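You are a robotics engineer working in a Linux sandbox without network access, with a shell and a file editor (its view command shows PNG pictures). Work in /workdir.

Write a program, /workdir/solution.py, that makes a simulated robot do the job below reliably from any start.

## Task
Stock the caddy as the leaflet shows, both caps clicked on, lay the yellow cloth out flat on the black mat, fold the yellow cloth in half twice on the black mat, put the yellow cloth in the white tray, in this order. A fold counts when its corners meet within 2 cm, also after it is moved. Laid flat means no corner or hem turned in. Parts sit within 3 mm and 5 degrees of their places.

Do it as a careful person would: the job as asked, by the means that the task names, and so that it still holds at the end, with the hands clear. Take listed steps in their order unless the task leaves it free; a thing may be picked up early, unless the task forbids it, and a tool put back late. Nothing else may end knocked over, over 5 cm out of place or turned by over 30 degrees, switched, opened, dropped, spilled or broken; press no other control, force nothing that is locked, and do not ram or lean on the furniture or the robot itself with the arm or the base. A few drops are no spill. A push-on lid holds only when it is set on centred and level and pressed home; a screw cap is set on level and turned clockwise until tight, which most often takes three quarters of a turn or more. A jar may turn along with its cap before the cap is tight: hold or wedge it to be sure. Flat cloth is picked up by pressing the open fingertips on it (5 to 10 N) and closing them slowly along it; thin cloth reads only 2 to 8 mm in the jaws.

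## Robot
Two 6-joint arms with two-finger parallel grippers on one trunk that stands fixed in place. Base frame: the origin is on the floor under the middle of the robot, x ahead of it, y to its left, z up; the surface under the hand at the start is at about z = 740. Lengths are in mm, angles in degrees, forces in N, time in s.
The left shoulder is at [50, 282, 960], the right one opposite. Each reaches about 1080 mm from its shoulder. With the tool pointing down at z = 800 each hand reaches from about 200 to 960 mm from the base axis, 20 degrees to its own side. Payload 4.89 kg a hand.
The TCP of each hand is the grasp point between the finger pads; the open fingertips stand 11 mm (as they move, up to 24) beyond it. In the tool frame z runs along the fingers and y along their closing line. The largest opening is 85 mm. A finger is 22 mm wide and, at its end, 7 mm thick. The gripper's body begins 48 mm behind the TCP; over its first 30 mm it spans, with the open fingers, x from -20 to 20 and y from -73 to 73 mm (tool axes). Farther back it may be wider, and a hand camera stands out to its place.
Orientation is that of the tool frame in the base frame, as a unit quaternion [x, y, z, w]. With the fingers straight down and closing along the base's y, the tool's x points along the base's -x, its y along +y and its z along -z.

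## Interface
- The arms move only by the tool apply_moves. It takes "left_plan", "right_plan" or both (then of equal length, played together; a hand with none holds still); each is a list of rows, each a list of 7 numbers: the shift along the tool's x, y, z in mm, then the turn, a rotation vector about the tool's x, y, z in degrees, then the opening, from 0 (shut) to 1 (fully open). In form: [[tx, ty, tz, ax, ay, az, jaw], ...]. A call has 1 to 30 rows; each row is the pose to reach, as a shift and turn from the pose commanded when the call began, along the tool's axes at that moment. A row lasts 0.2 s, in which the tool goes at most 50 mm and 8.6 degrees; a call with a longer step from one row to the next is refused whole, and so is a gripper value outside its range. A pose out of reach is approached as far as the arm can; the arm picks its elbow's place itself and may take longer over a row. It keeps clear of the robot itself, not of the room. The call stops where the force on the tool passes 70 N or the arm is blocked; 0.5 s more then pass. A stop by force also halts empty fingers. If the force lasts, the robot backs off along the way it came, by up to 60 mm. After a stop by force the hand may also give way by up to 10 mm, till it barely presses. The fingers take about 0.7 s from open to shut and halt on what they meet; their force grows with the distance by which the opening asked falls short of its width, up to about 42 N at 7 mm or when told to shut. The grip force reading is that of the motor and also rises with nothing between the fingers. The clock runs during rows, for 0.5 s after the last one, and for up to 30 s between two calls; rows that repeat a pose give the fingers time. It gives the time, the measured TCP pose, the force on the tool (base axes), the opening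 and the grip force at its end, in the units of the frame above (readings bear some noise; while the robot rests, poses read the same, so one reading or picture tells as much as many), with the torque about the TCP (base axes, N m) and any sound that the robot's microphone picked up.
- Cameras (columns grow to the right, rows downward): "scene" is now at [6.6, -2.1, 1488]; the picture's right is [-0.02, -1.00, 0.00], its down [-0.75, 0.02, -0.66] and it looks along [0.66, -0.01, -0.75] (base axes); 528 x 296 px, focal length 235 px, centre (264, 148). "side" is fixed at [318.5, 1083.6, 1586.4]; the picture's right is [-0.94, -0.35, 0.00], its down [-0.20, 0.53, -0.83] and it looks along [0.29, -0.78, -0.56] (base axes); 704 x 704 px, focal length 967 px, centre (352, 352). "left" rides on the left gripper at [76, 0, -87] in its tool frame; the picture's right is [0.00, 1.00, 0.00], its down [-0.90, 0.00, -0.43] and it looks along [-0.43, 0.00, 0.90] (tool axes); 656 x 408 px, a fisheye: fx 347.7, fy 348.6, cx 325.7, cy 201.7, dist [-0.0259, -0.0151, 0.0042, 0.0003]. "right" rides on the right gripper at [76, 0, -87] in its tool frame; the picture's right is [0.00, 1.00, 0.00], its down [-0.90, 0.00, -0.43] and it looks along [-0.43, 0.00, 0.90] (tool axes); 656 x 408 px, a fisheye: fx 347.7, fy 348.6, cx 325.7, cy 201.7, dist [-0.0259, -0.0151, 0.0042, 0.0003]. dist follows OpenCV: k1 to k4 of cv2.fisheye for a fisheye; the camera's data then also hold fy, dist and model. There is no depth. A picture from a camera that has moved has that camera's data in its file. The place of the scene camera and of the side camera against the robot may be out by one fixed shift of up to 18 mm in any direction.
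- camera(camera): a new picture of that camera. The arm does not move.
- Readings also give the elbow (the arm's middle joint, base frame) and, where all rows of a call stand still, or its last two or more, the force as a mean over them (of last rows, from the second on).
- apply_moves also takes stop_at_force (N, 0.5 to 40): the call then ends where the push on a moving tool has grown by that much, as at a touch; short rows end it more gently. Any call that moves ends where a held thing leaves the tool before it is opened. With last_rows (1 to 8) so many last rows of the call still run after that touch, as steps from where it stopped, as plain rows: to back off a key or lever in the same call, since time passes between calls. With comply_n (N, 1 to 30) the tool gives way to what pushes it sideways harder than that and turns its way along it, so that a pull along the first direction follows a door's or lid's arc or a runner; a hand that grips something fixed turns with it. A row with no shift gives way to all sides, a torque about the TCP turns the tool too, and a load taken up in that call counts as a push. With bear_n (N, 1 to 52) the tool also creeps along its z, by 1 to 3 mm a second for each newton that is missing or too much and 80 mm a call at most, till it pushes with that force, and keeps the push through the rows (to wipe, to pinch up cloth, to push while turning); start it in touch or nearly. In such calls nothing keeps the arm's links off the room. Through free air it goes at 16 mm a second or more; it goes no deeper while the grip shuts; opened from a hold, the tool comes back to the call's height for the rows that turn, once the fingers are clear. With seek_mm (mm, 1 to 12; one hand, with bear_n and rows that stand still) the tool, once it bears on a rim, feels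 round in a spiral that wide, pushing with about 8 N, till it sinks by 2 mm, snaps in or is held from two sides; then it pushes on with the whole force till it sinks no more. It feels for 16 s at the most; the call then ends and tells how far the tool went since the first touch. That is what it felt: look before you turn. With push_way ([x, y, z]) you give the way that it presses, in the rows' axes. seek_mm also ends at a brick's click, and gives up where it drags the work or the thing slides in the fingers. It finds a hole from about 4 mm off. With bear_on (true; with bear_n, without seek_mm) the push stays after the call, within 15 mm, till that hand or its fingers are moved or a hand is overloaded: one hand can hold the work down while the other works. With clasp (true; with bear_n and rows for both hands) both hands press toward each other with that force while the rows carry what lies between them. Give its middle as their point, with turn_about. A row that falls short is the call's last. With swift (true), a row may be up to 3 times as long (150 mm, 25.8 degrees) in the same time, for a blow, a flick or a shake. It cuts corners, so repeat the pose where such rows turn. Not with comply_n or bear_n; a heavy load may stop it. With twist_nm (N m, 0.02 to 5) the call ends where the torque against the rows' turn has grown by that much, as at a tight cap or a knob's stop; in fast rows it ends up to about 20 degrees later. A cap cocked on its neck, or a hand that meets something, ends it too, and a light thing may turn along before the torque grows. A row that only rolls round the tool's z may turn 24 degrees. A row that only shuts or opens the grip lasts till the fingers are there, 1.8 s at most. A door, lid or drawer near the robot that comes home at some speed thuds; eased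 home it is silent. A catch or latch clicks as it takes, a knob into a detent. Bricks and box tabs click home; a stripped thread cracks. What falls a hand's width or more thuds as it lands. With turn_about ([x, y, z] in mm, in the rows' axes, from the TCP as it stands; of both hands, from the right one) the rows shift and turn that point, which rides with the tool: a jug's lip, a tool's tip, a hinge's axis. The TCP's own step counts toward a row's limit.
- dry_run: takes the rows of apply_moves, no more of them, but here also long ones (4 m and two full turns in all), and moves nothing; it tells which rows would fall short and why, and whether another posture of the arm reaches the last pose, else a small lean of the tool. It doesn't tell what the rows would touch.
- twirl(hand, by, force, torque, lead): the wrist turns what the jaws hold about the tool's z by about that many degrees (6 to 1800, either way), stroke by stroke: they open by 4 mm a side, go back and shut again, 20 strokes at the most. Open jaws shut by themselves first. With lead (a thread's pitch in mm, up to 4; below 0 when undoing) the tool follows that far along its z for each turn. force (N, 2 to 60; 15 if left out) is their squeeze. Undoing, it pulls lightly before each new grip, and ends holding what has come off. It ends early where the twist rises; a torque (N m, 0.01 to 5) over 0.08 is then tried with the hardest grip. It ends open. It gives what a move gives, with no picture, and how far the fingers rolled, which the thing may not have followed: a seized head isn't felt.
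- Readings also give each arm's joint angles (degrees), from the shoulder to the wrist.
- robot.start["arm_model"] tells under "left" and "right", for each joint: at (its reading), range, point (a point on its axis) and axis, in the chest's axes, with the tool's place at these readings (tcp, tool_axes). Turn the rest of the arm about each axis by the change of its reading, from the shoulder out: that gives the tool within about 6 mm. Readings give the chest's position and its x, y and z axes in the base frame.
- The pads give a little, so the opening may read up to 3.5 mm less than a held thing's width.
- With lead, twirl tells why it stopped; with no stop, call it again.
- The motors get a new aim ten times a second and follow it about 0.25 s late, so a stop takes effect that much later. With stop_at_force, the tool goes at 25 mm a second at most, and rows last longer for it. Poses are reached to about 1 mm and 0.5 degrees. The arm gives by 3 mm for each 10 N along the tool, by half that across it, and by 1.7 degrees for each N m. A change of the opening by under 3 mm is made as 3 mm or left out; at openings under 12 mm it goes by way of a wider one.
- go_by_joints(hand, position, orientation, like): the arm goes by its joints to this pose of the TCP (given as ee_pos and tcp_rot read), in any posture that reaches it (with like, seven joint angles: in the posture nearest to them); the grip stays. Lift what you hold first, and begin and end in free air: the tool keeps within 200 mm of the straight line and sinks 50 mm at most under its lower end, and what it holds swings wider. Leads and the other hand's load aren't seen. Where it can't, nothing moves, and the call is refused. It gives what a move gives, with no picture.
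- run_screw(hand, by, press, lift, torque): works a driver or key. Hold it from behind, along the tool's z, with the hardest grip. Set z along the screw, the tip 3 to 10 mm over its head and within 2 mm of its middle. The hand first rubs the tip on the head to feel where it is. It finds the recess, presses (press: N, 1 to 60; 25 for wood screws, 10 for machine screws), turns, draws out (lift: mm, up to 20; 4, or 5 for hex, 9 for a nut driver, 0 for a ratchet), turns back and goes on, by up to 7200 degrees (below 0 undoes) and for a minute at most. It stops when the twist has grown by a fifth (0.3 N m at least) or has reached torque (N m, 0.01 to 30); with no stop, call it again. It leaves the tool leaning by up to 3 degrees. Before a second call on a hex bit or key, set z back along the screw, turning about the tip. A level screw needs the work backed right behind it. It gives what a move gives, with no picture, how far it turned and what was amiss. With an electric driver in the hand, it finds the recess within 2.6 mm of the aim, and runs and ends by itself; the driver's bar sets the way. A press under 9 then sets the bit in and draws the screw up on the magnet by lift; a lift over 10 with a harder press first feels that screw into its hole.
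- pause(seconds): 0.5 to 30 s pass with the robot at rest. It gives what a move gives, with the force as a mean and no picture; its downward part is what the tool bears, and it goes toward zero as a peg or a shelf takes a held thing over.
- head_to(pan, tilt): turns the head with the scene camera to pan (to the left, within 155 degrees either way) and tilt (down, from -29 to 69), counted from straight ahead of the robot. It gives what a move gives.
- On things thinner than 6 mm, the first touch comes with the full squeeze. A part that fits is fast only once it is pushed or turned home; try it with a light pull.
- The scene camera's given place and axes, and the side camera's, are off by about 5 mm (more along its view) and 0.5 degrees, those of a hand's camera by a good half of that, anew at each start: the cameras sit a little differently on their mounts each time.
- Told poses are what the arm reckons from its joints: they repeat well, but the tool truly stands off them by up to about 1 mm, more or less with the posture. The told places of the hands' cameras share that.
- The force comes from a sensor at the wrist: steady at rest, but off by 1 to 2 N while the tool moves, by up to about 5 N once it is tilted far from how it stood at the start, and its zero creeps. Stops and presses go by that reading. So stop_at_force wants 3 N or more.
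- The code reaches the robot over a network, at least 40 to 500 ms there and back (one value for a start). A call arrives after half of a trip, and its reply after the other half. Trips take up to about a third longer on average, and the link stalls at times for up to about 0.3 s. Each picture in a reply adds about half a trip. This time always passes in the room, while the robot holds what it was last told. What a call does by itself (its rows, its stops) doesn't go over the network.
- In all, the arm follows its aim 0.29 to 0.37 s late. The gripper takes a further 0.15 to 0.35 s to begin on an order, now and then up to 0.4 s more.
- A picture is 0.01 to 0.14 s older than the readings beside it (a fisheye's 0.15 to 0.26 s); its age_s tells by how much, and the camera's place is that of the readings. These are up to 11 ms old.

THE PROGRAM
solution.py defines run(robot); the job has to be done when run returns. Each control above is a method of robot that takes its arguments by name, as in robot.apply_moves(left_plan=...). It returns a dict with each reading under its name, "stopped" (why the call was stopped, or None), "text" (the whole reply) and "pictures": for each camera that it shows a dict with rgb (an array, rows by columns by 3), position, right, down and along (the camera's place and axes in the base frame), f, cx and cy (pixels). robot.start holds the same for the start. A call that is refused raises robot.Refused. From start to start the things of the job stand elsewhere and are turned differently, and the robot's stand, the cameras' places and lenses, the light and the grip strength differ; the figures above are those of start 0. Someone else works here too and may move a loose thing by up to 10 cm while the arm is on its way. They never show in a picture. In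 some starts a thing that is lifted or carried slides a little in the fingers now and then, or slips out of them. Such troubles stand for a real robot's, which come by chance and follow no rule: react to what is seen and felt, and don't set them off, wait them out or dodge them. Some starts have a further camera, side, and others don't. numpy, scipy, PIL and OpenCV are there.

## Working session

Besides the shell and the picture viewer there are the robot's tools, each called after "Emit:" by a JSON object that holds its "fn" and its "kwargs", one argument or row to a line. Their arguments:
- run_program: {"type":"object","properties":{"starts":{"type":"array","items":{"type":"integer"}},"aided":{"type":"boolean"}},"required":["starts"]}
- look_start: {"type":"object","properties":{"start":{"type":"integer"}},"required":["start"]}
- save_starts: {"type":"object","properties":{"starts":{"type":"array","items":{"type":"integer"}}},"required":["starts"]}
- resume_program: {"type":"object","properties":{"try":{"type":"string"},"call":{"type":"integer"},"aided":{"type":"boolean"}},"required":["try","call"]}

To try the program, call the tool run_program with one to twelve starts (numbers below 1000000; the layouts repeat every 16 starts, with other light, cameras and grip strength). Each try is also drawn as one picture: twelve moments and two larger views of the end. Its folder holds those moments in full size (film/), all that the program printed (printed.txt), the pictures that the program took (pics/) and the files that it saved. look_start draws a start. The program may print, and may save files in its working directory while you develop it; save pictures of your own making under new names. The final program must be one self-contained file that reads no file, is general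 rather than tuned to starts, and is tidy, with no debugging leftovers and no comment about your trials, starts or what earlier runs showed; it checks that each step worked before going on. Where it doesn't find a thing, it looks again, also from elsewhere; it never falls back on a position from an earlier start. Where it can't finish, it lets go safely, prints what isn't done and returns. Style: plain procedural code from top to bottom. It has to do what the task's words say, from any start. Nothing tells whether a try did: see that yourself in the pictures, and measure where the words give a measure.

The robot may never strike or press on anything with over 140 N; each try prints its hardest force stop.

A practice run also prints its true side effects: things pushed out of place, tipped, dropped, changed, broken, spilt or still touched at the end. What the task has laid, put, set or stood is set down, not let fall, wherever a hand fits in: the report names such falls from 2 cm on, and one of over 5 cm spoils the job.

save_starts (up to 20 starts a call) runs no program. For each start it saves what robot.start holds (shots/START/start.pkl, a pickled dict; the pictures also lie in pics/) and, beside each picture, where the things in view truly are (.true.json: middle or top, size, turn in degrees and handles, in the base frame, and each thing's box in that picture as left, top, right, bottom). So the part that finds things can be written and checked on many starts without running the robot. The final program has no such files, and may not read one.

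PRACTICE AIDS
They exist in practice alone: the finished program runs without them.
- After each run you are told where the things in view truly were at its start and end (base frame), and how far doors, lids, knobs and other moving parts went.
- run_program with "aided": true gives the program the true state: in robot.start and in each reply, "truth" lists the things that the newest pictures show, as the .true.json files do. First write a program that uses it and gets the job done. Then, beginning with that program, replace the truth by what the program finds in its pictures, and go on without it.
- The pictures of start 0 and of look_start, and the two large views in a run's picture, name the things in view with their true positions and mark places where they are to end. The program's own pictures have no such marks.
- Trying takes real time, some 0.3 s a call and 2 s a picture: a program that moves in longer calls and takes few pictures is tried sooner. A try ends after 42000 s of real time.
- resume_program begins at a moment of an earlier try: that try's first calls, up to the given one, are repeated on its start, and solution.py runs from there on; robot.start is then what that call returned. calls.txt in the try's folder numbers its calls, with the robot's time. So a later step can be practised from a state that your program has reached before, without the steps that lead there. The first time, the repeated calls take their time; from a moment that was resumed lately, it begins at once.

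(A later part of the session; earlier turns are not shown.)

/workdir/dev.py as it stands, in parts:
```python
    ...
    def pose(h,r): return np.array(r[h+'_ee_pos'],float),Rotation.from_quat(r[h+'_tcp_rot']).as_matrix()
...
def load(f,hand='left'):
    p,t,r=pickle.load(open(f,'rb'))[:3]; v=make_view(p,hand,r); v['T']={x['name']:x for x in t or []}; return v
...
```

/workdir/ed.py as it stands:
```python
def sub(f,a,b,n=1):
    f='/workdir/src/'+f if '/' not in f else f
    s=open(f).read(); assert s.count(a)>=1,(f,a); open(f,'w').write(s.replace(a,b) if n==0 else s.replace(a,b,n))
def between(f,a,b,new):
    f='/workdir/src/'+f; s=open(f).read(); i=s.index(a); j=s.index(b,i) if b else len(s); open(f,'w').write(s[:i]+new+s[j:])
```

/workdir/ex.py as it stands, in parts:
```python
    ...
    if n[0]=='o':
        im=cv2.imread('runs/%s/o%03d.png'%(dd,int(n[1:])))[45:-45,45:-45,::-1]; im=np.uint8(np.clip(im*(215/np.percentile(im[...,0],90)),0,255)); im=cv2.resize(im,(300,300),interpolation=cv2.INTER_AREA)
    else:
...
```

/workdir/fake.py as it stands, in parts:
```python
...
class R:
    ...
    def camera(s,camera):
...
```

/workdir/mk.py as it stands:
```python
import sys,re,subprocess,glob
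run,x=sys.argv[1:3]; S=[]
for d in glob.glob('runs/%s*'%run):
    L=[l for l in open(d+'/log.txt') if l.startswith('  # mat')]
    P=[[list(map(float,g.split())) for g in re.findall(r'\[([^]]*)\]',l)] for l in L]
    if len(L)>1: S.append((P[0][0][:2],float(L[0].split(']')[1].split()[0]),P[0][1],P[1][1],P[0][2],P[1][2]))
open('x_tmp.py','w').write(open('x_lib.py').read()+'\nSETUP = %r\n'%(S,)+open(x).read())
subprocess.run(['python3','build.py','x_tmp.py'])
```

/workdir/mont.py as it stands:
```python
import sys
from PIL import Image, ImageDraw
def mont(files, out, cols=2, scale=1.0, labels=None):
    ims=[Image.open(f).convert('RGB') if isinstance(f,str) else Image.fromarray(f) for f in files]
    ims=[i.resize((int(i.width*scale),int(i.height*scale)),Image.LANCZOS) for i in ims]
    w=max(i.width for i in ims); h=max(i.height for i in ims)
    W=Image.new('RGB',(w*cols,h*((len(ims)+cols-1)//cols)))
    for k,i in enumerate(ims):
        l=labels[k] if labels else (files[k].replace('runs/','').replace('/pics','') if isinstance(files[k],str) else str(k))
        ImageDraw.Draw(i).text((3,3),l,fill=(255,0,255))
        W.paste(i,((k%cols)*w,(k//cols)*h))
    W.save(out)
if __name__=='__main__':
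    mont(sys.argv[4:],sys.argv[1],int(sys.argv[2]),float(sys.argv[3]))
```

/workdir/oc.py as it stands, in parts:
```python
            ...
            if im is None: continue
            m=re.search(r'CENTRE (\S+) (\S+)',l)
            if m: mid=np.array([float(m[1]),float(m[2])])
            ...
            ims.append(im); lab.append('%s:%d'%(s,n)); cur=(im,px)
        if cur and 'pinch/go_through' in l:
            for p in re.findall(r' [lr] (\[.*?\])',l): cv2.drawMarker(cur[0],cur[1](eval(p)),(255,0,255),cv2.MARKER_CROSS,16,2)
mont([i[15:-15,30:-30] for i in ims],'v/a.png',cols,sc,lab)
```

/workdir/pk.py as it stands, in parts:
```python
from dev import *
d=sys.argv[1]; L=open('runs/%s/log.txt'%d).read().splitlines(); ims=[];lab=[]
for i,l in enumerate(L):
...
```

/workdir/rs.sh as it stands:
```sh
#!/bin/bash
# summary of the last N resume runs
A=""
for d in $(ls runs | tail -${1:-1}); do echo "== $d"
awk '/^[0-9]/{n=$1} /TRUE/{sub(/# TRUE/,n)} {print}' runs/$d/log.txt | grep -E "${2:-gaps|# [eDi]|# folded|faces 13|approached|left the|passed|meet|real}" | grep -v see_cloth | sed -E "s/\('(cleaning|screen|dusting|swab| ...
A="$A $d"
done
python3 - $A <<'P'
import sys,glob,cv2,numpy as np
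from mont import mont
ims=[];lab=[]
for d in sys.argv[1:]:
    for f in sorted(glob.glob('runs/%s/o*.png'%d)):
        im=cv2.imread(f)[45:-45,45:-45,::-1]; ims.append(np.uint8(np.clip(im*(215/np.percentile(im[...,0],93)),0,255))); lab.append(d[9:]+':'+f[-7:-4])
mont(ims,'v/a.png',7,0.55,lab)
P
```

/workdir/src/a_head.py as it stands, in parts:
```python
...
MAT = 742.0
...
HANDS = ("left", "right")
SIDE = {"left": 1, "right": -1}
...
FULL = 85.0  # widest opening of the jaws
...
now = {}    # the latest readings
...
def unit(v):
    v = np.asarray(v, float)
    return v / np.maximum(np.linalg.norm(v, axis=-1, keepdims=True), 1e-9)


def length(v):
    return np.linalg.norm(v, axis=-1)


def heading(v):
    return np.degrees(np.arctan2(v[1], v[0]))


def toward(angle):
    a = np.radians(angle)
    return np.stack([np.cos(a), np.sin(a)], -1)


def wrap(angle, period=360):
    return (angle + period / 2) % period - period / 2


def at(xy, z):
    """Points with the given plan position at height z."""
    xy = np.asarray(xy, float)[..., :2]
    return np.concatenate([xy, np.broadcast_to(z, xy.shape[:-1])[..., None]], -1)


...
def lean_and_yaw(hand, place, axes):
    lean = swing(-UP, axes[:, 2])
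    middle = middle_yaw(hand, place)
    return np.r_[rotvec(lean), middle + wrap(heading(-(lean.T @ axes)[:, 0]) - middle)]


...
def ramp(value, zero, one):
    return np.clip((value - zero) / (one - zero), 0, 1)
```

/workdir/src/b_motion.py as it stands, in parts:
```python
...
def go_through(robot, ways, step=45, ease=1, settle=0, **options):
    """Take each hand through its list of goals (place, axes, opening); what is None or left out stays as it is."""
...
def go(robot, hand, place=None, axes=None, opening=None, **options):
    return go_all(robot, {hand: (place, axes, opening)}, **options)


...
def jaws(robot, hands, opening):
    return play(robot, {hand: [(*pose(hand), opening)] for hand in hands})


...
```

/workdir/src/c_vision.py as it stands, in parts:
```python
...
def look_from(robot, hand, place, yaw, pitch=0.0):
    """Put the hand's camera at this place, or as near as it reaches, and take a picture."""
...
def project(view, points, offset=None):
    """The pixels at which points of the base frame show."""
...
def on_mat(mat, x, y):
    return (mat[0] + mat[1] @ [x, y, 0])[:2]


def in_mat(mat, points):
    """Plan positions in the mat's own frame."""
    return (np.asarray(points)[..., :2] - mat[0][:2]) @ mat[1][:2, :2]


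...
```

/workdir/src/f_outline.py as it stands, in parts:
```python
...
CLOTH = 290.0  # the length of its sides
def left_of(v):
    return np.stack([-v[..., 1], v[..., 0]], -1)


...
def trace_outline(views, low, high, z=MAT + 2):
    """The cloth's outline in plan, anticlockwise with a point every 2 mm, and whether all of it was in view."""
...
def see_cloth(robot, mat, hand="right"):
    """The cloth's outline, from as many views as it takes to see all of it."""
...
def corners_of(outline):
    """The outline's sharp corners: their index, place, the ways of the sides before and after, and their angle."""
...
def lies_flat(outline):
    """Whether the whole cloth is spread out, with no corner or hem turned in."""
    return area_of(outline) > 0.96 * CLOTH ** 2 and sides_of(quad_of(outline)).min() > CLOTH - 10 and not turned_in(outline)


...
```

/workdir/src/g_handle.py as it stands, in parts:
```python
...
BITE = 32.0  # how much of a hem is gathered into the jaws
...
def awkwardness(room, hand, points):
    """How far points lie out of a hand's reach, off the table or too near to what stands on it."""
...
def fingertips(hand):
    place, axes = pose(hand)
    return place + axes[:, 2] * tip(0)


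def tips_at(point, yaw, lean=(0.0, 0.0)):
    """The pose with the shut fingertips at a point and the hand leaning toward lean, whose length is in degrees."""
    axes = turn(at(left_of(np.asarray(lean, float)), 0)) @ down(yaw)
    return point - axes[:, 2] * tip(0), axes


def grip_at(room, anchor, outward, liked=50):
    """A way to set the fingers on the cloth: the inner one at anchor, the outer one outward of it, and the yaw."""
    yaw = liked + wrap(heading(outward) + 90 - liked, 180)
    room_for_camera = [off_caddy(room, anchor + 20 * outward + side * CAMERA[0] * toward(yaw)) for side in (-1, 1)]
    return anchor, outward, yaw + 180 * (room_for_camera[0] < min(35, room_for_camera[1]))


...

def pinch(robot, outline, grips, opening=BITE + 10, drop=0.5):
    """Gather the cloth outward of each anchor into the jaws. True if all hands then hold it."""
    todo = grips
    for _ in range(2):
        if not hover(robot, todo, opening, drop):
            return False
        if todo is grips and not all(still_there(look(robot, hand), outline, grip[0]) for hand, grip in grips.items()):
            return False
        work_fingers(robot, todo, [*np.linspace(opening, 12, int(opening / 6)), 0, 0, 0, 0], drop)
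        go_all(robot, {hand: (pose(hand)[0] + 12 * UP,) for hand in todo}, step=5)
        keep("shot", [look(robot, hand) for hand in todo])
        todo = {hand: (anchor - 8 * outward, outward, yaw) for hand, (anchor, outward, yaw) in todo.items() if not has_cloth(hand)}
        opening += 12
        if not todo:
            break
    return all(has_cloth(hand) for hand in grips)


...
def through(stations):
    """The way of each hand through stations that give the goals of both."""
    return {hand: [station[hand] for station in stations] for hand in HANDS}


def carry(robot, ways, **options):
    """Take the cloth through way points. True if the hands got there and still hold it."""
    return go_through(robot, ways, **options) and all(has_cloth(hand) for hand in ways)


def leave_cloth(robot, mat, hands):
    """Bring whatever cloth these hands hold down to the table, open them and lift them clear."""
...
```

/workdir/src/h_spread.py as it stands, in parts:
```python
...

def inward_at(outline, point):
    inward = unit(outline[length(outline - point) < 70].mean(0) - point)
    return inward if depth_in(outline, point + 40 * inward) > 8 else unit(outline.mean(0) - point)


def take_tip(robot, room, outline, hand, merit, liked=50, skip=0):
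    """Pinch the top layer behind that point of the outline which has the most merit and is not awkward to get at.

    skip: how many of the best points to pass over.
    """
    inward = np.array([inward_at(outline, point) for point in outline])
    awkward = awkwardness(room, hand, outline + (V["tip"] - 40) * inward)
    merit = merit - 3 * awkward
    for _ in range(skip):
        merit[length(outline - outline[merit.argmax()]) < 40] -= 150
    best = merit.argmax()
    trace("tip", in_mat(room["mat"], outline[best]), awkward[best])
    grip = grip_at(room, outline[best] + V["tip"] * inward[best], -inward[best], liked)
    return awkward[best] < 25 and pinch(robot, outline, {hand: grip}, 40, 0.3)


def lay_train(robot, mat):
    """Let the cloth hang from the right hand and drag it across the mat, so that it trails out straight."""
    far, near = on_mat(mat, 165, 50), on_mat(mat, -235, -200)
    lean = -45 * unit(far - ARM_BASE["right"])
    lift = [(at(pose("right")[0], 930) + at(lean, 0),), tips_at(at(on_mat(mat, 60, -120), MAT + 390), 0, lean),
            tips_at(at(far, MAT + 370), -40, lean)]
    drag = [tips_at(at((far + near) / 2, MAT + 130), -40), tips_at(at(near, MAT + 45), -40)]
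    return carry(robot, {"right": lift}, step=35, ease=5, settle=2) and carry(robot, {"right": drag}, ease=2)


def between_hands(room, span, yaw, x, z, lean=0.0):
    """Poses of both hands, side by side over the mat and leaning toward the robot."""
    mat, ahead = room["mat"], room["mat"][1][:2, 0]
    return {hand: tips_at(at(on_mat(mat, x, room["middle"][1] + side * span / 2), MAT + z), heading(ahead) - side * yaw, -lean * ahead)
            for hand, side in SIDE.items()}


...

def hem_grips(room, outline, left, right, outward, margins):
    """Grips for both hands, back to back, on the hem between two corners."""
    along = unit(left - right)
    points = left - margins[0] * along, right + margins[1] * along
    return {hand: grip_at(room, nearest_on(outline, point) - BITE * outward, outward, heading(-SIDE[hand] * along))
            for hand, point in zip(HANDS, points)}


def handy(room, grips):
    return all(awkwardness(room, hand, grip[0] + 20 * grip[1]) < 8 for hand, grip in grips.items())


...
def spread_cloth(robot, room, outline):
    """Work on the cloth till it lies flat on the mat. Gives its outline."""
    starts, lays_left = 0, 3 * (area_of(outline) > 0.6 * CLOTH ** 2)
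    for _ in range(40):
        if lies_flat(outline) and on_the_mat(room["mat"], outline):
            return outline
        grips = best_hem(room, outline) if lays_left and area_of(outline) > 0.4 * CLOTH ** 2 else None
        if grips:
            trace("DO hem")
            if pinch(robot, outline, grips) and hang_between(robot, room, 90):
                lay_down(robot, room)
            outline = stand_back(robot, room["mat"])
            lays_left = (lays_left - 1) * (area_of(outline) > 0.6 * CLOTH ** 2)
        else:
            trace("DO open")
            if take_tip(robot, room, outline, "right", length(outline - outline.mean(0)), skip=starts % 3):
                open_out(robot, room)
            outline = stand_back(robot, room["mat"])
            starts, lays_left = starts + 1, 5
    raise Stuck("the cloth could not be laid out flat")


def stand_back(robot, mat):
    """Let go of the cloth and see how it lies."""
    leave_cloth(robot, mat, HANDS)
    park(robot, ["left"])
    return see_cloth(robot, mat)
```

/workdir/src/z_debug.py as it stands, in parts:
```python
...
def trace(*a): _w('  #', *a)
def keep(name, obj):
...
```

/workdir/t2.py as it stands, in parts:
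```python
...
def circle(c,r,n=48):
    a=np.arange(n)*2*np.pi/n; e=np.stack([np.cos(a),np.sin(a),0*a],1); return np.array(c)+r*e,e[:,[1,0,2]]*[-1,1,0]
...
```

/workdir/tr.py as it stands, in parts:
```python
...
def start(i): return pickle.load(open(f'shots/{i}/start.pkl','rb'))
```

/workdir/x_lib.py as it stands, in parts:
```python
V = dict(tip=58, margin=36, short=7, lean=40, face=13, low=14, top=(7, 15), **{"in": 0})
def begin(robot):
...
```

View /workdir/v/a.png

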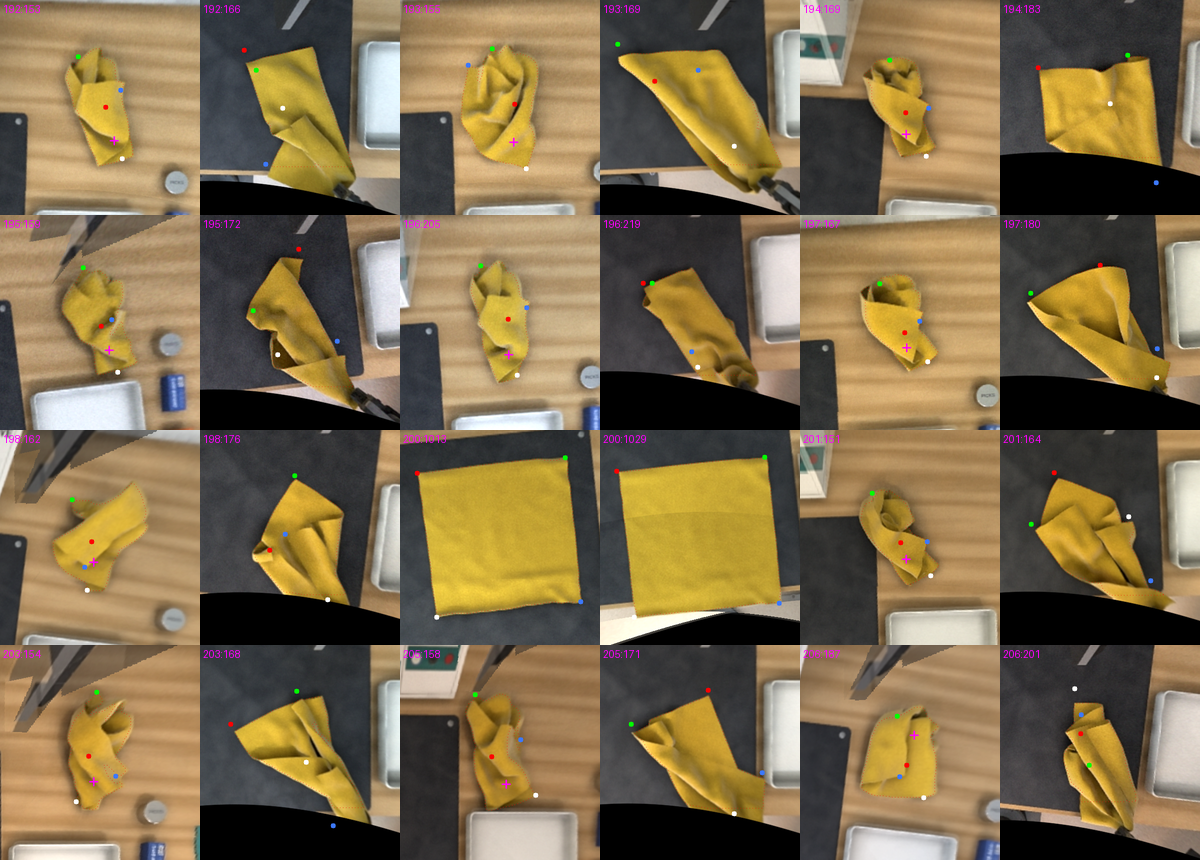

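```bash
cd /workdir && rm -rf src_old5 && cp -r src src_old5 && python3 - <<'P'
from ed import *
between('h_spread.py','def take_tip(','def lay_train(','''def take_anywhere(robot, room, outline, skip):
    """Pinch the top layer with the right hand, a hand's width from a tip of the outline. skip: how many places to pass over."""
    inward = np.array([inward_at(outline, point) for point in outline])
    places = outline + 28 * inward
    awkward = awkwardness(room, "right", places)
    farthest = outline[length(outline - outline.mean(0)).argmax()]
    merit = -np.abs(length(outline - farthest) - 95) - 3 * awkward
    for _ in range(skip):
        merit[length(outline - outline[merit.argmax()]) < 40] -= 150
    best = merit.argmax()
    trace("anywhere", in_mat(room["mat"], outline[best]), awkward[best])
    along = left_of(inward[best])
    return pinch(robot, outline, {"right": grip_at(room, places[best] - 21 * along, along)}, 0.3)


def take_trailing(robot, room, hand, holder, merit_of):
    """Pinch the very tip that trails behind the holder. True if the hand then holds it."""
    mat = room["mat"]
    go(robot, hand, opening=FULL, settle=1)
    view = look_from(robot, hand, at(on_mat(mat, 10, 15 if hand == "left" else room["middle"][1] - 55), 1130), 0, 22)
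    outline, _ = trace_outline([view], mat[0][:2] - [220, 300], mat[0][:2] + [280, 280])
    keep("outline", ([view], outline))
    if outline is None:
        return False
    apart = length(outline - fingertips(holder)[:2])
    point = outline[merit_of(in_mat(mat, outline)[:, 0], apart).argmax()]
    point = min([corner["place"] for corner in corners_of(outline) if length(corner["place"] - point) < 30] or [point], key=lambda place: length(place - point))
    outward = unit(point - outline[length(outline - point) < 40].mean(0))
    grips = {hand: grip_at(room, point - V["tip"] * outward, outward, -70 * SIDE[hand])}
    trace("tip", in_mat(mat, point), length(point - fingertips(holder)[:2]))
    return length(point - fingertips(holder)[:2]) > 170 and handy(room, grips) and pinch(robot, outline, grips)


''')
between('h_spread.py','def between_hands(','def hem_grips(','''def between_hands(room, span, yaws, x, z, lean=0.0):
    """Poses of both hands, side by side over the mat and leaning toward the robot."""
    mat, ahead = room["mat"], room["mat"][1][:2, 0]
    return {hand: tips_at(at(on_mat(mat, x, room["middle"][1] + SIDE[hand] * span / 2), MAT + z), heading(ahead) + yaw, -lean * ahead)
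            for hand, yaw in zip(HANDS, yaws)}


def span_now():
    return length(fingertips("left") - fingertips("right"))


def carry_between(robot, room, span, yaws, stations, **options):
    return carry(robot, through([between_hands(room, span, yaws, *station) for station in stations]), **options)


def hang_between(robot, room, yaws):
    """Lift the cloth by both hands and swing it round till it hangs across the mat."""
    left, right = fingertips("left"), fingertips("right")
    first, last = heading(left - right), heading(room["mat"][1][:, 1])
    ways = {hand: [] for hand in HANDS}
    for share, z in ((0, 70), (0.25, 180), (0.5, 250), (0.75, 300), (1, HANG)):
        middle = (1 - share) * (left + right)[:2] / 2 + share * on_mat(room["mat"], *room["middle"])
        across = toward(first + share * wrap(last - first)) * (span_now() / 2 - 20 * ramp(share, -0.1, 0.25))
        for hand, yaw in zip(HANDS, yaws):
            yaw = (1 - share) * lean_and_yaw(hand, *pose(hand))[3] + share * (last - 90 + yaw)
            ways[hand].append(tips_at(at(middle + SIDE[hand] * across, MAT + z), yaw))
    return carry(robot, ways, step=35, ease=4)


def draw_out(robot, room, yaws):
    """Turn the hands and part them till the hanging cloth is taut. Gives how far apart they are then."""
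    station = [(room["middle"][0], HANG)]
    slack = span_now()
    carry_between(robot, room, slack, yaws, station)
    carry_between(robot, room, 400, yaws, station, step=3, stop_at_force=3)
    span = span_now()
    trace("span", yaws, span, now["left_force"], now["right_force"])
    keep("shot", robot.camera(camera="scene"))
    carry_between(robot, room, span - 35, yaws, station)
    return span


def lay_down(robot, room, span, yaws):
    """Lay the cloth that hangs by a hem down toward the robot, and sweep that hem out flat."""
    near, far = room["middle"][0] - CLOTH / 2, room["middle"][0] + CLOTH / 2
    stations = [(far + 45, 310, 20), (far + 45, 280, 20), (near + 80, 45), (near + 30, 7)]
    if carry_between(robot, room, span, yaws, stations, ease=3):
        jaws(robot, HANDS, 50)
        sweep = [room["mat"][1] @ step for step in ((0, 0, -3), (-62, 0, -3), (-66, 0, 30))]
        go_through(robot, {hand: [(pose(hand)[0] + step,) for step in sweep] for hand in HANDS}, step=12)


def open_out(robot, room):
    """From the right hand's hold on any part of the cloth, get hold of two corners and lay it down by them.

    What trails farthest behind one hand is a corner. What then trails behind both is a neighbour of that corner.
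    """
    mat = room["mat"]
    if not (lay_train(robot, mat) and take_trailing(robot, room, "left", "right", lambda x, apart: apart) and hang_between(robot, room, (0, 0))):
        return
    span = draw_out(robot, room, (0, 0))
    if not carry_between(robot, room, span - 20, (0, 0), [(170, 310, 20), (170, 240, 20), (50, 70), (-150, 45)], ease=3):
        return
    leave_cloth(robot, mat, ["right"])
    if take_trailing(robot, room, "right", "left", lambda x, apart: x - np.maximum(apart - CLOTH, 0)) and hang_between(robot, room, (0, 90)):
        # The hem is longest when it is not twisted at the left hand.
        span, yaws = max((draw_out(robot, room, yaws), yaws) for yaws in ((90, 90), BACK_TO_BACK))
        carry_between(robot, room, span - 35, yaws, [(room["middle"][0], HANG)])
        lay_down(robot, room, span - 15, yaws)


''')
sub('h_spread.py','def inward_at(','HANG = 320.0  # the height over the mat at which the cloth hangs clear of it\nBACK_TO_BACK = (-90, 90)  # the yaws of the hands with their cameras outward\n\n\ndef inward_at(')
sub('h_spread.py','hang_between(robot, room, 90):\n                lay_down(robot, room)','hang_between(robot, room, BACK_TO_BACK):\n                lay_down(robot, room, span_now() + 40, BACK_TO_BACK)')
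sub('h_spread.py','take_tip(robot, room, outline, "right", length(outline - outline.mean(0)), skip=starts % 3)','take_anywhere(robot, room, outline, starts % 3)')
sub('g_handle.py','def pinch(robot, outline, grips, opening=BITE + 10, drop=0.5):','def pinch(robot, outline, grips, drop=0.5):')
sub('g_handle.py','    todo = grips\n','    todo, opening = grips, BITE + 10\n')
P
sed -i '1s/tip=58/tip=30/' x_lib.py
cat > x_e4.py <<'P'
def run(robot):
    room = begin(robot)
    outline = see_cloth(robot, room["mat"])
    if take_anywhere(robot, room, outline, 0):
        open_out(robot, room)
    lies_flat(stand_back(robot, room["mat"]))
P
python3 mk.py 058 x_e4.py; cat fake.py | head -30
```

```text
1775 lines
# kinematic stand-in: catches crashes and refused rows only
from dev import *
import dev,tr
class R:
    class Refused(Exception): pass
    def __init__(s,poly): s.r={k:v for k,v in tr.start(0).items() if k!='pictures'}; s.r['stopped']=None; s.pic=tr.start(0)['pictures']; s.poly=poly; s.n=0
    def apply_moves(s,**k):
        s.n+=1
        for h in HANDS:
            if h+'_plan' in k:
                P=np.array(k[h+'_plan']); assert len(P)<=30 and 0<=P[:,6].min() and P[:,6].max()<=1
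                Q=np.vstack([np.zeros(7),P]); assert length(np.diff(Q[:,:3],axis=0)).max()<=50
                assert max(length(rotvec(turn(a[3:6]).T@turn(b[3:6]))) for a,b in zip(Q,Q[1:]))<=8.6
                p,a=pose(h,s.r); s.r[h+'_ee_pos']=p+a@P[-1,:3]; s.r[h+'_tcp_rot']=Rotation.from_matrix(a@turn(P[-1,3:6])).as_quat(); s.r[h+'_width']=max(P[-1,6]*85,2)
        return dict(s.r)
    def camera(s,camera):
        if camera not in HANDS: return {}
        v=dict(s.pic[camera]); p,a=pose(camera,s.r); v['position']=p+a@CAMERA
        v['right'],v['down'],v['along']=a@[0,1,0],a@unit([-.9,0,-.43]),a@unit([-.43,0,.9])
        U=plan_grid((0,0),(408,656),1)[...,::-1]; q=(U-[v['cx'],v['cy']])/[v['f'],v['fy']]; A=np.linspace(0,1.5,300); t=np.interp(length(q),A*np.polyval([*v['dist'][::-1],1],A**2),A)
        d=np.concatenate([unit(q)*np.sin(t)[...,None],np.cos(t)[...,None]],-1)@np.array([v['right'],v['down'],v['along']])
        X=v['position']+d*((743-v['position'][2])/np.minimum(d[...,2:],-.01))
        W=np.full((1600,1400,3),(150,120,80),np.uint8); W[800-270:800+229,683-229:683+229]=45; W[800-487:800-282,502:707]=180
        cv2.fillPoly(W,[np.int32(np.array(s.poly)+[0,800])],(185,150,38))
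        v['rgb']=sample(W,X[...,:2]+[0,800]); return {'pictures':{camera:v}}
def begin(poly):
    r=R(poly); note(r.r)
    for h in HANDS: asked[h]=85; mount[h]=np.zeros(6); neutral[h]=np.array([0,0,np.log(53)])
    return r,[np.array([683,-21,742.]),np.eye(3)]
if __name__=='__main__':
```

Emit:
{"fn": "resume_program", "kwargs": {
  "try": "058_start194",
  "call": 169,
  "aided": true
}}

```text
start 194: the program ran to its end; ended at 487 s after 68 calls; force stops 0; side effects: none; picture: runs/074_start194/film.png
truly, at the start (base frame, mm): cleaning caddy middle [677.0, 258.0, 758.0], turned 86.0 degrees; screen spray middle [513.0, 321.0, 792.0], turned 173.0 degrees; dusting brush middle [488.0, 430.0, 787.0], turned -172.0 degrees; swab tube middle [534.0, 393.0, 773.0], turned 75.0 degrees; spray cap middle [438.0, 427.0, 754.0], turned 144.0 degrees; swab tube top middle [859.0, 337.0, 750.0], turned -33.0 degrees; yellow cloth middle [823.0, -295.0, 760.0], its own corners [[805.0, -305.0, 741.0], [910.0, -273.0, 742.0], [814.0, -351.0, 761.0], [718.0, -346.0, 741.0]], 20% lying open; black mat top [618.0, -2.0, 742.0], turned -94.0 degrees; white tray top [523.0, -361.0, 744.0], turned -94.0 degrees; white tray middle [523.0, -361.0, 752.0], turned -94.0 degrees; pick tin middle [676.0, -552.0, 748.0], turned -94.0 degrees; bit packet middle [581.0, -545.0, 748.0], turned -8.0 degrees
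truly, at the end (base frame, mm): cleaning caddy middle [677.0, 258.0, 758.0], turned 86.0 degrees; screen spray middle [674.0, 212.0, 800.0], turned 174.0 degrees; dusting brush middle [677.0, 260.0, 794.0], turned 118.0 degrees; swab tube middle [681.0, 305.0, 780.0], turned 75.0 degrees; spray cap middle [674.0, 213.0, 843.0], turned 144.0 degrees; swab tube top middle [681.0, 306.0, 813.0], turned -32.0 degrees; yellow cloth middle [605.0, -56.0, 748.0], its own corners [[461.0, 56.0, 753.0], [474.0, -143.0, 749.0], [758.0, -196.0, 743.0], [624.0, -20.0, 745.0]], 64% lying open; black mat top [618.0, -2.0, 742.0], turned -94.0 degrees; white tray top [523.0, -361.0, 744.0], turned -94.0 degrees; leaflet middle [969.0, 24.0, 873.0], turned -94.0 degrees
truly, parts that move: teal kit box inner wall turns from 90 (shut) to 0 (open) degrees: -0 at the start, -0 to -0 on the way, -0 at the end; teal kit box right front ear turns from 90 (shut) to 0 (open) degrees: -0 at the start, -0 to -0 on the way, -0 at the end; teal kit box wall top turns from 90 (shut) to 0 (open) degrees: -0 at the start, -0 to -0 on the way, -0 at the end
```

Emit:
{"fn": "resume_program", "kwargs": {
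  "try": "058_start192",
  "call": 153,
  "aided": true
}}

```text
start 192: the program ran to its end; ended at 505 s after 69 calls; force stops 0; side effects: none; picture: runs/075_start192/film.png
truly, at the start (base frame, mm): cleaning caddy middle [786.0, 333.0, 756.0], turned 168.0 degrees; screen spray middle [548.0, 345.0, 792.0], turned -125.0 degrees; dusting brush middle [615.0, 269.0, 787.0], turned -102.0 degrees; swab tube middle [493.0, 355.0, 773.0], turned 165.0 degrees; spray cap middle [620.0, 320.0, 754.0], turned 44.0 degrees; swab tube top middle [571.0, 399.0, 750.0], turned -161.0 degrees; yellow cloth middle [924.0, -416.0, 759.0], its own corners [[915.0, -433.0, 741.0], [1016.0, -378.0, 741.0], [949.0, -463.0, 773.0], [812.0, -466.0, 741.0]], 23% lying open; black mat top [683.0, -21.0, 742.0], turned -91.0 degrees; white tray top [604.0, -384.0, 744.0], turned -91.0 degrees; white tray middle [604.0, -384.0, 752.0], turned -91.0 degrees
truly, at the end (base frame, mm): cleaning caddy middle [786.0, 333.0, 756.0], turned 168.0 degrees; screen spray middle [832.0, 323.0, 797.0], turned -125.0 degrees; dusting brush middle [783.0, 333.0, 793.0], turned -47.0 degrees; swab tube middle [740.0, 342.0, 779.0], turned 165.0 degrees; spray cap middle [832.0, 323.0, 840.0], turned 43.0 degrees; swab tube top middle [740.0, 342.0, 813.0], turned -161.0 degrees; yellow cloth middle [576.0, -54.0, 747.0], its own corners [[738.0, -176.0, 743.0], [449.0, -201.0, 748.0], [478.0, 74.0, 743.0], [676.0, 113.0, 747.0]], 83% lying open; black mat top [683.0, -21.0, 742.0], turned -91.0 degrees; white tray top [604.0, -384.0, 744.0], turned -91.0 degrees; leaflet middle [1033.0, 67.0, 873.0], turned -91.0 degrees
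truly, parts that move: teal kit box right front ear turns from 90 (shut) to 0 (open) degrees: -0 at the start, -0 to -0 on the way, -0 at the end; teal kit box inner wall turns from 90 (shut) to 0 (open) degrees: -0 at the start, -0 to -0 on the way, -0 at the end; teal kit box wall top turns from 90 (shut) to 0 (open) degrees: -0 at the start, -0 to -0 on the way, -0 at the end; teal kit box left front ear turns from 90 (shut) to 0 (open) degrees: -0 at the start, -0 to -0 on the way, -0 at the end
```

Emit:
{"fn": "resume_program", "kwargs": {
  "try": "058_start206",
  "call": 187,
  "aided": true
}}

```text
start 206: the program ran to its end; ended at 615 s after 76 calls; force stops 0; side effects: none; picture: runs/076_start206/film.png
truly, at the start (base frame, mm): cleaning caddy middle [775.0, 217.0, 757.0], turned 93.0 degrees; screen spray middle [610.0, 330.0, 792.0], turned 144.0 degrees; dusting brush middle [677.0, 277.0, 787.0], turned -35.0 degrees; swab tube middle [703.0, 333.0, 773.0], turned -41.0 degrees; spray cap middle [567.0, 251.0, 754.0], turned 165.0 degrees; swab tube top middle [557.0, 370.0, 750.0], turned 129.0 degrees; yellow cloth middle [826.0, -423.0, 762.0], its own corners [[796.0, -440.0, 744.0], [894.0, -421.0, 742.0], [773.0, -426.0, 756.0], [731.0, -474.0, 741.0]], 23% lying open; black mat top [674.0, -55.0, 742.0], turned -97.0 degrees; white tray top [562.0, -409.0, 744.0], turned -97.0 degrees; white tray middle [562.0, -409.0, 752.0], turned -97.0 degrees; bit packet middle [610.0, -596.0, 748.0], turned -11.0 degrees; battery packet middle [491.0, -582.0, 748.0], turned -4.0 degrees; pick tin middle [705.0, -608.0, 748.0], turned -97.0 degrees; teal kit box inner wall middle [571.0, -716.0, 741.0], turned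 to -0.0 degrees (shut 90.0, open 0.0)
truly, at the end (base frame, mm): cleaning caddy middle [775.0, 217.0, 757.0], turned 93.0 degrees; screen spray middle [778.0, 171.0, 800.0], turned 142.0 degrees; dusting brush middle [775.0, 219.0, 794.0], turned -40.0 degrees; swab tube middle [773.0, 265.0, 780.0], turned -41.0 degrees; spray cap middle [778.0, 172.0, 842.0], turned 165.0 degrees; swab tube top middle [773.0, 265.0, 813.0], turned 129.0 degrees; yellow cloth middle [615.0, -103.0, 747.0], its own corners [[741.0, -262.0, 743.0], [459.0, -193.0, 746.0], [486.0, 39.0, 750.0], [693.0, -4.0, 758.0]], 76% lying open; black mat top [674.0, -55.0, 742.0], turned -97.0 degrees; white tray top [562.0, -409.0, 744.0], turned -97.0 degrees; leaflet middle [1032.0, -13.0, 873.0], turned -98.0 degrees
truly, parts that move: teal kit box inner wall turns from 90 (shut) to 0 (open) degrees: -0 at the start, -0 to -0 on the way, -0 at the end; teal kit box right front ear turns from 90 (shut) to 0 (open) degrees: -0 at the start, -0 to -0 on the way, -0 at the end; teal kit box wall top turns from 90 (shut) to 0 (open) degrees: -0 at the start, -0 to -0 on the way, -0 at the end; teal kit box left front ear turns from 90 (shut) to 0 (open) degrees: -0 at the start, -0 to -0 on the way, -0 at the end
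```

```bash
cd /workdir && ./rs.sh 3 'gaps|# [Dtsaf]|pinch/go|approached|left the|passed|meet|real' | grep -v "still th"; cat > ch.py <<'P'
# chain pictures of runs: outlines (true corners, grips) and scene shots while hanging. ch.py cols scale dir[:from-to] ...
import sys,re,cv2,numpy as np,dev
from mont import mont
ims=[];lab=[]
for a in sys.argv[3:]:
    d,_,r=a.partition(':'); lo,hi=map(int,(r or '0-9999').split('-')); n=0; cur=None
    L=open('runs/%s/log.txt'%d).read().splitlines()
    for i,l in enumerate(L):
        if l[0].isdigit(): n=int(l.split()[0])
        if not lo<=n<=hi: continue
        if 'carry' in l and ' l [' in l and ' r [' in l: H=np.array([eval(p) for p in re.findall(r' [lr] (\[.*?\])',l)])
        if 'CAM scene' in l and 'draw_out' in l:
            v=dev.view(d,n); u=dev.project(v,H.mean(0)-[0,0,150]).astype(int); im=np.pad(v['rgb'],((99,99),(99,99),(0,0)))[u[1]+99-62:u[1]+99+62,u[0]+99-75:u[0]+99+75]
            ims.append(cv2.resize(im,(400,430),interpolation=cv2.INTER_CUBIC)); lab.append('%d s%s'%(n,L[i-1].split(')')[1].split()[0]))
        if '# TRUE' in l:
            c=np.array(eval(l[l.index('[['):l.index(']]')+2])); im=cv2.imread('runs/%s/o%03d.png'%(d,n))
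            if im is None: continue
            m=re.search(r'CENTRE (\S+) (\S+)',l); mid=np.array([float(m[1]),float(m[2])])
            im=np.uint8(np.clip(im[...,::-1]*(215/np.percentile(im[...,2],93)),0,255)).copy()
            px=lambda p,mid=mid:(int(229-(p[1]-mid[1])),int(229-(p[0]-mid[0])))
            for k,p in enumerate(c): cv2.circle(im,px(p),5,[(255,0,0),(0,255,0),(60,120,255),(255,255,255)][k],-1)
            ims.append(im[15:-15,30:-30]); lab.append('%s:%d'%(d[9:],n)); cur=(im,px)
        if cur and 'pinch/go_through' in l:
            for p in re.findall(r' [lr] (\[.*?\])',l): cv2.drawMarker(cur[0],cur[1](eval(p)),(255,0,255),cv2.MARKER_CROSS,16,2)
mont(ims,'v/a.png',int(sys.argv[1]),float(sys.argv[2]),lab)
P
python3 ch.py 7 0.45 $(ls runs | tail -3)
```

```text
== 074_start194
 7 [[805,-305,741],[910,-273,742],[814,-351,761],[718,-346,741]] 0 797 gaps [51,96,98,110,125,205]
 # anywhere [ 181 -259] 0.00
14 pinch/go_through 3 t374 6s r [744,-277,775] F[0,0,0] w2 g36 
 20 [[606,-27,769],[587,-177,743],[338,-195,746],[473,-17,743]] 0 808 gaps [136,153,196,223,250,317]
 # tip [ -4 -35] 283.82
27 pinch/go_through 3 t403 8s l [587,-55,775] F[0,0,-2] w1 g36 
 # span (0,0) 294 [0,-2,-1] [0,1,-0]
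 41 [[468,96,813],[635,-63,747],[431,-209,743],[591,-63,743]] 0 813 gaps [44,213,217,240,251,315]
 # tip [ 19 -59] 223.05
48 pinch/go_through 3 t442 5s r [602,-63,776] F[0,1,0] w2 g7 
 # span (90,90) 245 [-0,-1,-1] [0,1,0]
 # span (-90,90) 228 [0,-0,-0] [0,0,0]
 68 [[461,56,753],[474,-143,749],[758,-196,743],[624,-20,745]] 0 772 gaps [180,194,199,221,289,390]
real time 399.75
== 075_start192
 7 [[915,-433,741],[1016,-378,741],[949,-463,773],[812,-466,741]] 0 798 gaps [55,108,113,115,141,222]
 # anywhere [ 286 -436] 0.00
14 pinch/go_through 3 t373 8s r [972,-437,776] F[-1,1,-1] w2 g5 
 21 [[396,-166,722],[541,-185,743],[624,-139,745],[588,-94,743]] 0 796 gaps [58,95,102,148,206,231]
 # tip [ -9 -144] 232.22
28 pinch/go_through 3 t410 8s l [638,-172,777] F[0,0,-1] w2 g9 
 # span (0,0) 243 [0,-2,0] [-0,3,-1]
 42 [[526,-224,756],[719,-134,748],[498,31,792],[659,-64,743]] 0 807 gaps [92,193,208,213,259,279]
 # tip [ 39 -109 ] 254.00
49 pinch/go_through 3 t458 6s r [688,-129,775] F[0,1,-1] w2 g7 
 # span (90,90) 229 [0,-0,-0] [-0,2,-1]
 # span (-90,90) 254 [0,-2,0] [-0,2,-0]
 69 [[738,-176,743],[449,-201,748],[478,74,743],[676,113,747]] 0 780 gaps [202,277,290,296,361,387]
real time 426.79
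== 076_start206
 5 [[796,-440,744],[894,-421,742],[773,-426,756],[731,-474,741]] 0 807 gaps [29,66,73,100,122,171]
 # anywhere [ 194 -421 ] 0.00
13 pinch/go_through 3 t462 7s r [836,-466,777] F[0,1,0] w4 g11 
 20 [[444,-216,776],[496,-143,743],[687,-218,783],[606,-171,744]] 0 824 gaps [96,101,114,171,209,243]
 # tip [ 37. -181] 272.04
27 pinch/go_through 3 t500 6s l [659,-233,778] F[0,0,1] w0 g35 
35 pinch/go_through 3 t517 7s l [652,-233,777] F[0,0,1] w2 g6 
 # span (0,0) 264 [0,-2,1] [-0,2,0]
 49 [[505,-188,744],[656,-178,746],[549,31,808],[645,-145,743]] 0 811 gaps [35,146,151,211,232,243]
 # tip [ -4 -125 ] 243.74
56 pinch/go_through 3 t564 5s r [626,-167,776] F[0,0,0] w2 g6 
 # span (90,90) 247 [-0,-0,1] [0,1,-0]
 # span (-90,90) 240 [-0,-0,1] [0,0,0]
 76 [[741,-262,743],[459,-193,746],[486,39,750],[693,-4,758]] 0 763 gaps [212,234,263,290,301,395]
real time 512.12Traceback (most recent call last):
  File "/workdir/ch.py", line 13, in <module>
    v=dev.view(d,n); u=dev.project(v,H.mean(0)-[0,0,150]).astype(int); im=np.pad(v['rgb'],((99,99),(99,99),(0,0)))[u[1]+99-62:u[1]+99+62,u[0]+99-75:u[0]+99+75]
  File "/workdir/dev.py", line 28, in view
    v=make_view(p,hand,r); v['T']={x['name']:x for x in t or []}; return v
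  File "sol", line 189, in make_view
  File "sol", line 105, in pose
KeyError: 'scene_ee_pos'
```

View /workdir/v/a.png

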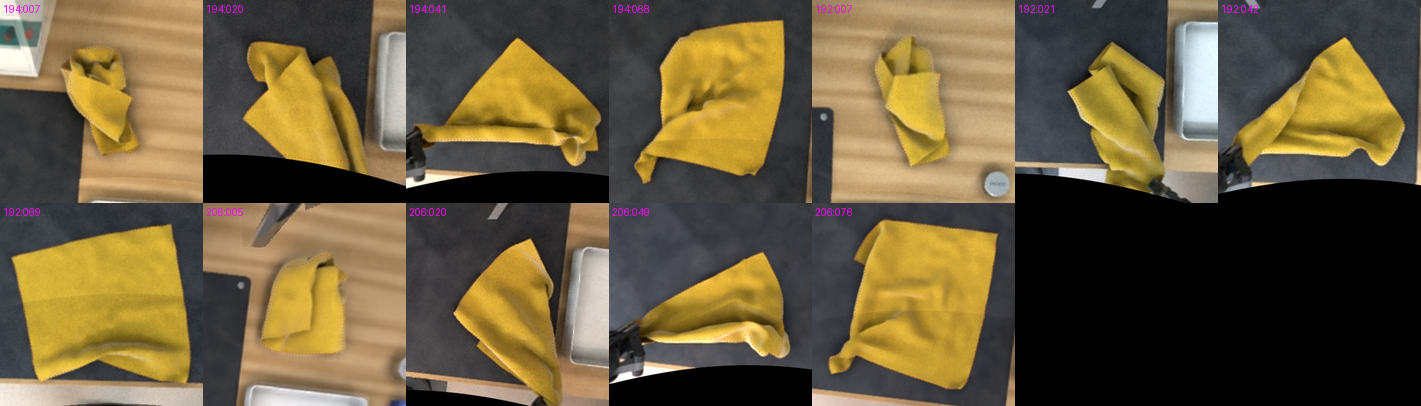

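```bash
cd /workdir && sed -i "s/v=dev.view(d,n); u=dev.project(v,H.mean(0)-\[0,0,150\]).astype(int); im=np.pad(v\['rgb'\]/continue; im=np.pad(v['rgb']/" ch.py; awk '/^[0-9]+ [a-z]/{printf "%s %s %s %s | ", $1,$2,$3,$5}' runs/074_start194/log.txt | sed 's/go_through/g/g'; python3 - <<'P'
import pickle
s=pickle.load(open('/workdir/shots/0/start.pkl','rb'))
print(); print(str(s['arm_model']['left'])[:900])
P
grep -h -E "approached|meet" runs/05[18]*/log.txt | sed -E 's/^[0-9]+ //; s/F\[[^]]*\]//g' | cut -c1-190 | head -12
```

```text
2 see_cloth/g 11 1s | 4 see_cloth/g 6 1s | 6 see_cloth/g 8 1s | 8 hover/g 9 1s | 9 hover/g 8 3s | 11 work_fingers/press_cloth 9 8s | 12 work_fingers/press_cloth 4 4s | 13 pinch/work_fingers 11 11s | 14 pinch/g 3 6s | 16 carry/g 28 15s | 17 carry/g 14 9s | 18 take_trailing/g 2 4s | 19 take_trailing/g 13 10s | 21 hover/g 12 11s | 22 hover/g 8 8s | 24 work_fingers/press_cloth 9 8s | 25 work_fingers/press_cloth 4 6s | 26 pinch/work_fingers 11 11s | 27 pinch/g 3 8s | 29 carry/g 15 19s | 30 carry/g 1 5s | 31 carry/g 30 13s | 33 carry/g 1 3s | 34 carry/g 17 14s | 35 leave_cloth/g 2 4s | 36 leave_cloth/g 5 6s | 37 leave_cloth/jaws 1 6s | 38 rise/g 6 6s | 39 take_trailing/g 2 3s | 40 take_trailing/g 8 5s | 42 hover/g 16 11s | 43 hover/g 8 6s | 45 work_fingers/press_cloth 9 8s | 46 work_fingers/press_cloth 4 5s | 47 pinch/work_fingers 11 10s | 48 pinch/g 3 5s | 50 carry/g 14 12s | 51 carry/g 11 16s | 52 carry/g 30 15s | 54 carry/g 1 3s | 55 carry/g 22 25s | 56 carry/g 30 6s | 58 carry/g 1 4s | 59 carry/g 22 21s | 60 carry/g 16 13s | 61 lay_down/jaws 1 7s | 62 lay_down/g 9 4s | 63 rise/g 5 1s | 64 park/g 11 1s | 65 see_cloth/g 14 1s | 67 see_cloth/g 6 1s | 
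{'at': [4.13, 7.85, 0.0, 95.84, 103.77, 89.98, 4.17], 'range': [[-170.0, 170.0], [-95.0, 112.0], [0.0, 0.0], [2.0, 164.0], [-66.0, 273.0], [-170.0, 170.0], [-175.0, 175.0]], 'point': [[60.0, 420.0, 0.0], [50.1, 282.4, 0.0], [50.1, 282.4, 0.0], [117.4, 408.8, 421.0], [497.3, 381.4, 328.2], [488.1, 254.7, 328.2], [588.0, 247.5, 228.4]], 'axis': [[0.0, 0.0, -1.0], [0.072, 0.9974, 0.0], [0.0, 0.0, 0.0], [0.072, 0.9974, 0.0], [-0.072, -0.9974, 0.0], [0.9974, -0.072, 0.0014], [-0.0014, 0.0004, 1.0]], 'slides': [False, False, False, False, False, False, False], 'tcp': [588.2, 247.4, 86.3], 'tool_axes': [[-1.0, -0.0006, -0.0014], [-0.0006, 1.0, -0.0004], [0.0014, -0.0004, -1.0]]}
hover/go_through 18 t1415 12s l [582.7, -138.1, 897.8]  w30.0 g0   left hand out of reach, approached as fa
rise/go_through 6 t1420 2s r [442.0, -95.2, 812.0]  w50.0 g0   right hand out of reach, approached as f
rise/go_through 5 t1421 1s r [442.0, -95.2, 811.8]  w50.0 g0   right hand out of reach, approached as f
rise/go_through 5 t1422 0s r [442.0, -95.2, 811.9]  w50.0 g0   right hand out of reach, approached as f
hover/go_through 18 t836 9s l [661.1, -24.8, 891.9]  w30.4 g0   left hand out of reach, approached as fa
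rise/go_through 6 t842 2s l [661.1, -24.6, 894.3]  w50.4 g0 r [511.8, -19.8, 814.1]  w49.6 g0   right hand out of reach, approached as f
rise/go_through 5 t843 2s l [661.2, -24.5, 895.5]  w50.4 g0 r [511.7, -19.6, 815.1]  w49.6 g0   right hand out of reach, approached as f
rise/go_through 5 t844 2s l [661.1, -24.6, 896.3]  w50.4 g0 r [511.8, -19.7, 816.3]  w49.6 g0   right hand out of reach, approached as f
hover/go_through 12 t536 1s l [687.3, 245.0, 908.6]  w42.5 g0 r [527.5, 178.2, 924.0]  w42.5 g0   right hand out of reach, approached as f
hover/go_through 12 t547 2s l [687.4, 244.9, 908.9]  w41.6 g0 r [529.4, 177.6, 923.7]  w42.5 g0   right hand out of reach, approached as f
hover/go_through 12 t558 2s l [687.4, 245.5, 909.4]  w42.5 g0 r [525.8, 180.0, 921.8]  w42.5 g0   right hand out of reach, approached as f
hover/go_through 12 t568 2s l [686.9, 244.7, 907.4]  w41.9 g0 r [526.0, 180.1, 923.7]  w42.5 g0   right hand out of reach, approached as f
```

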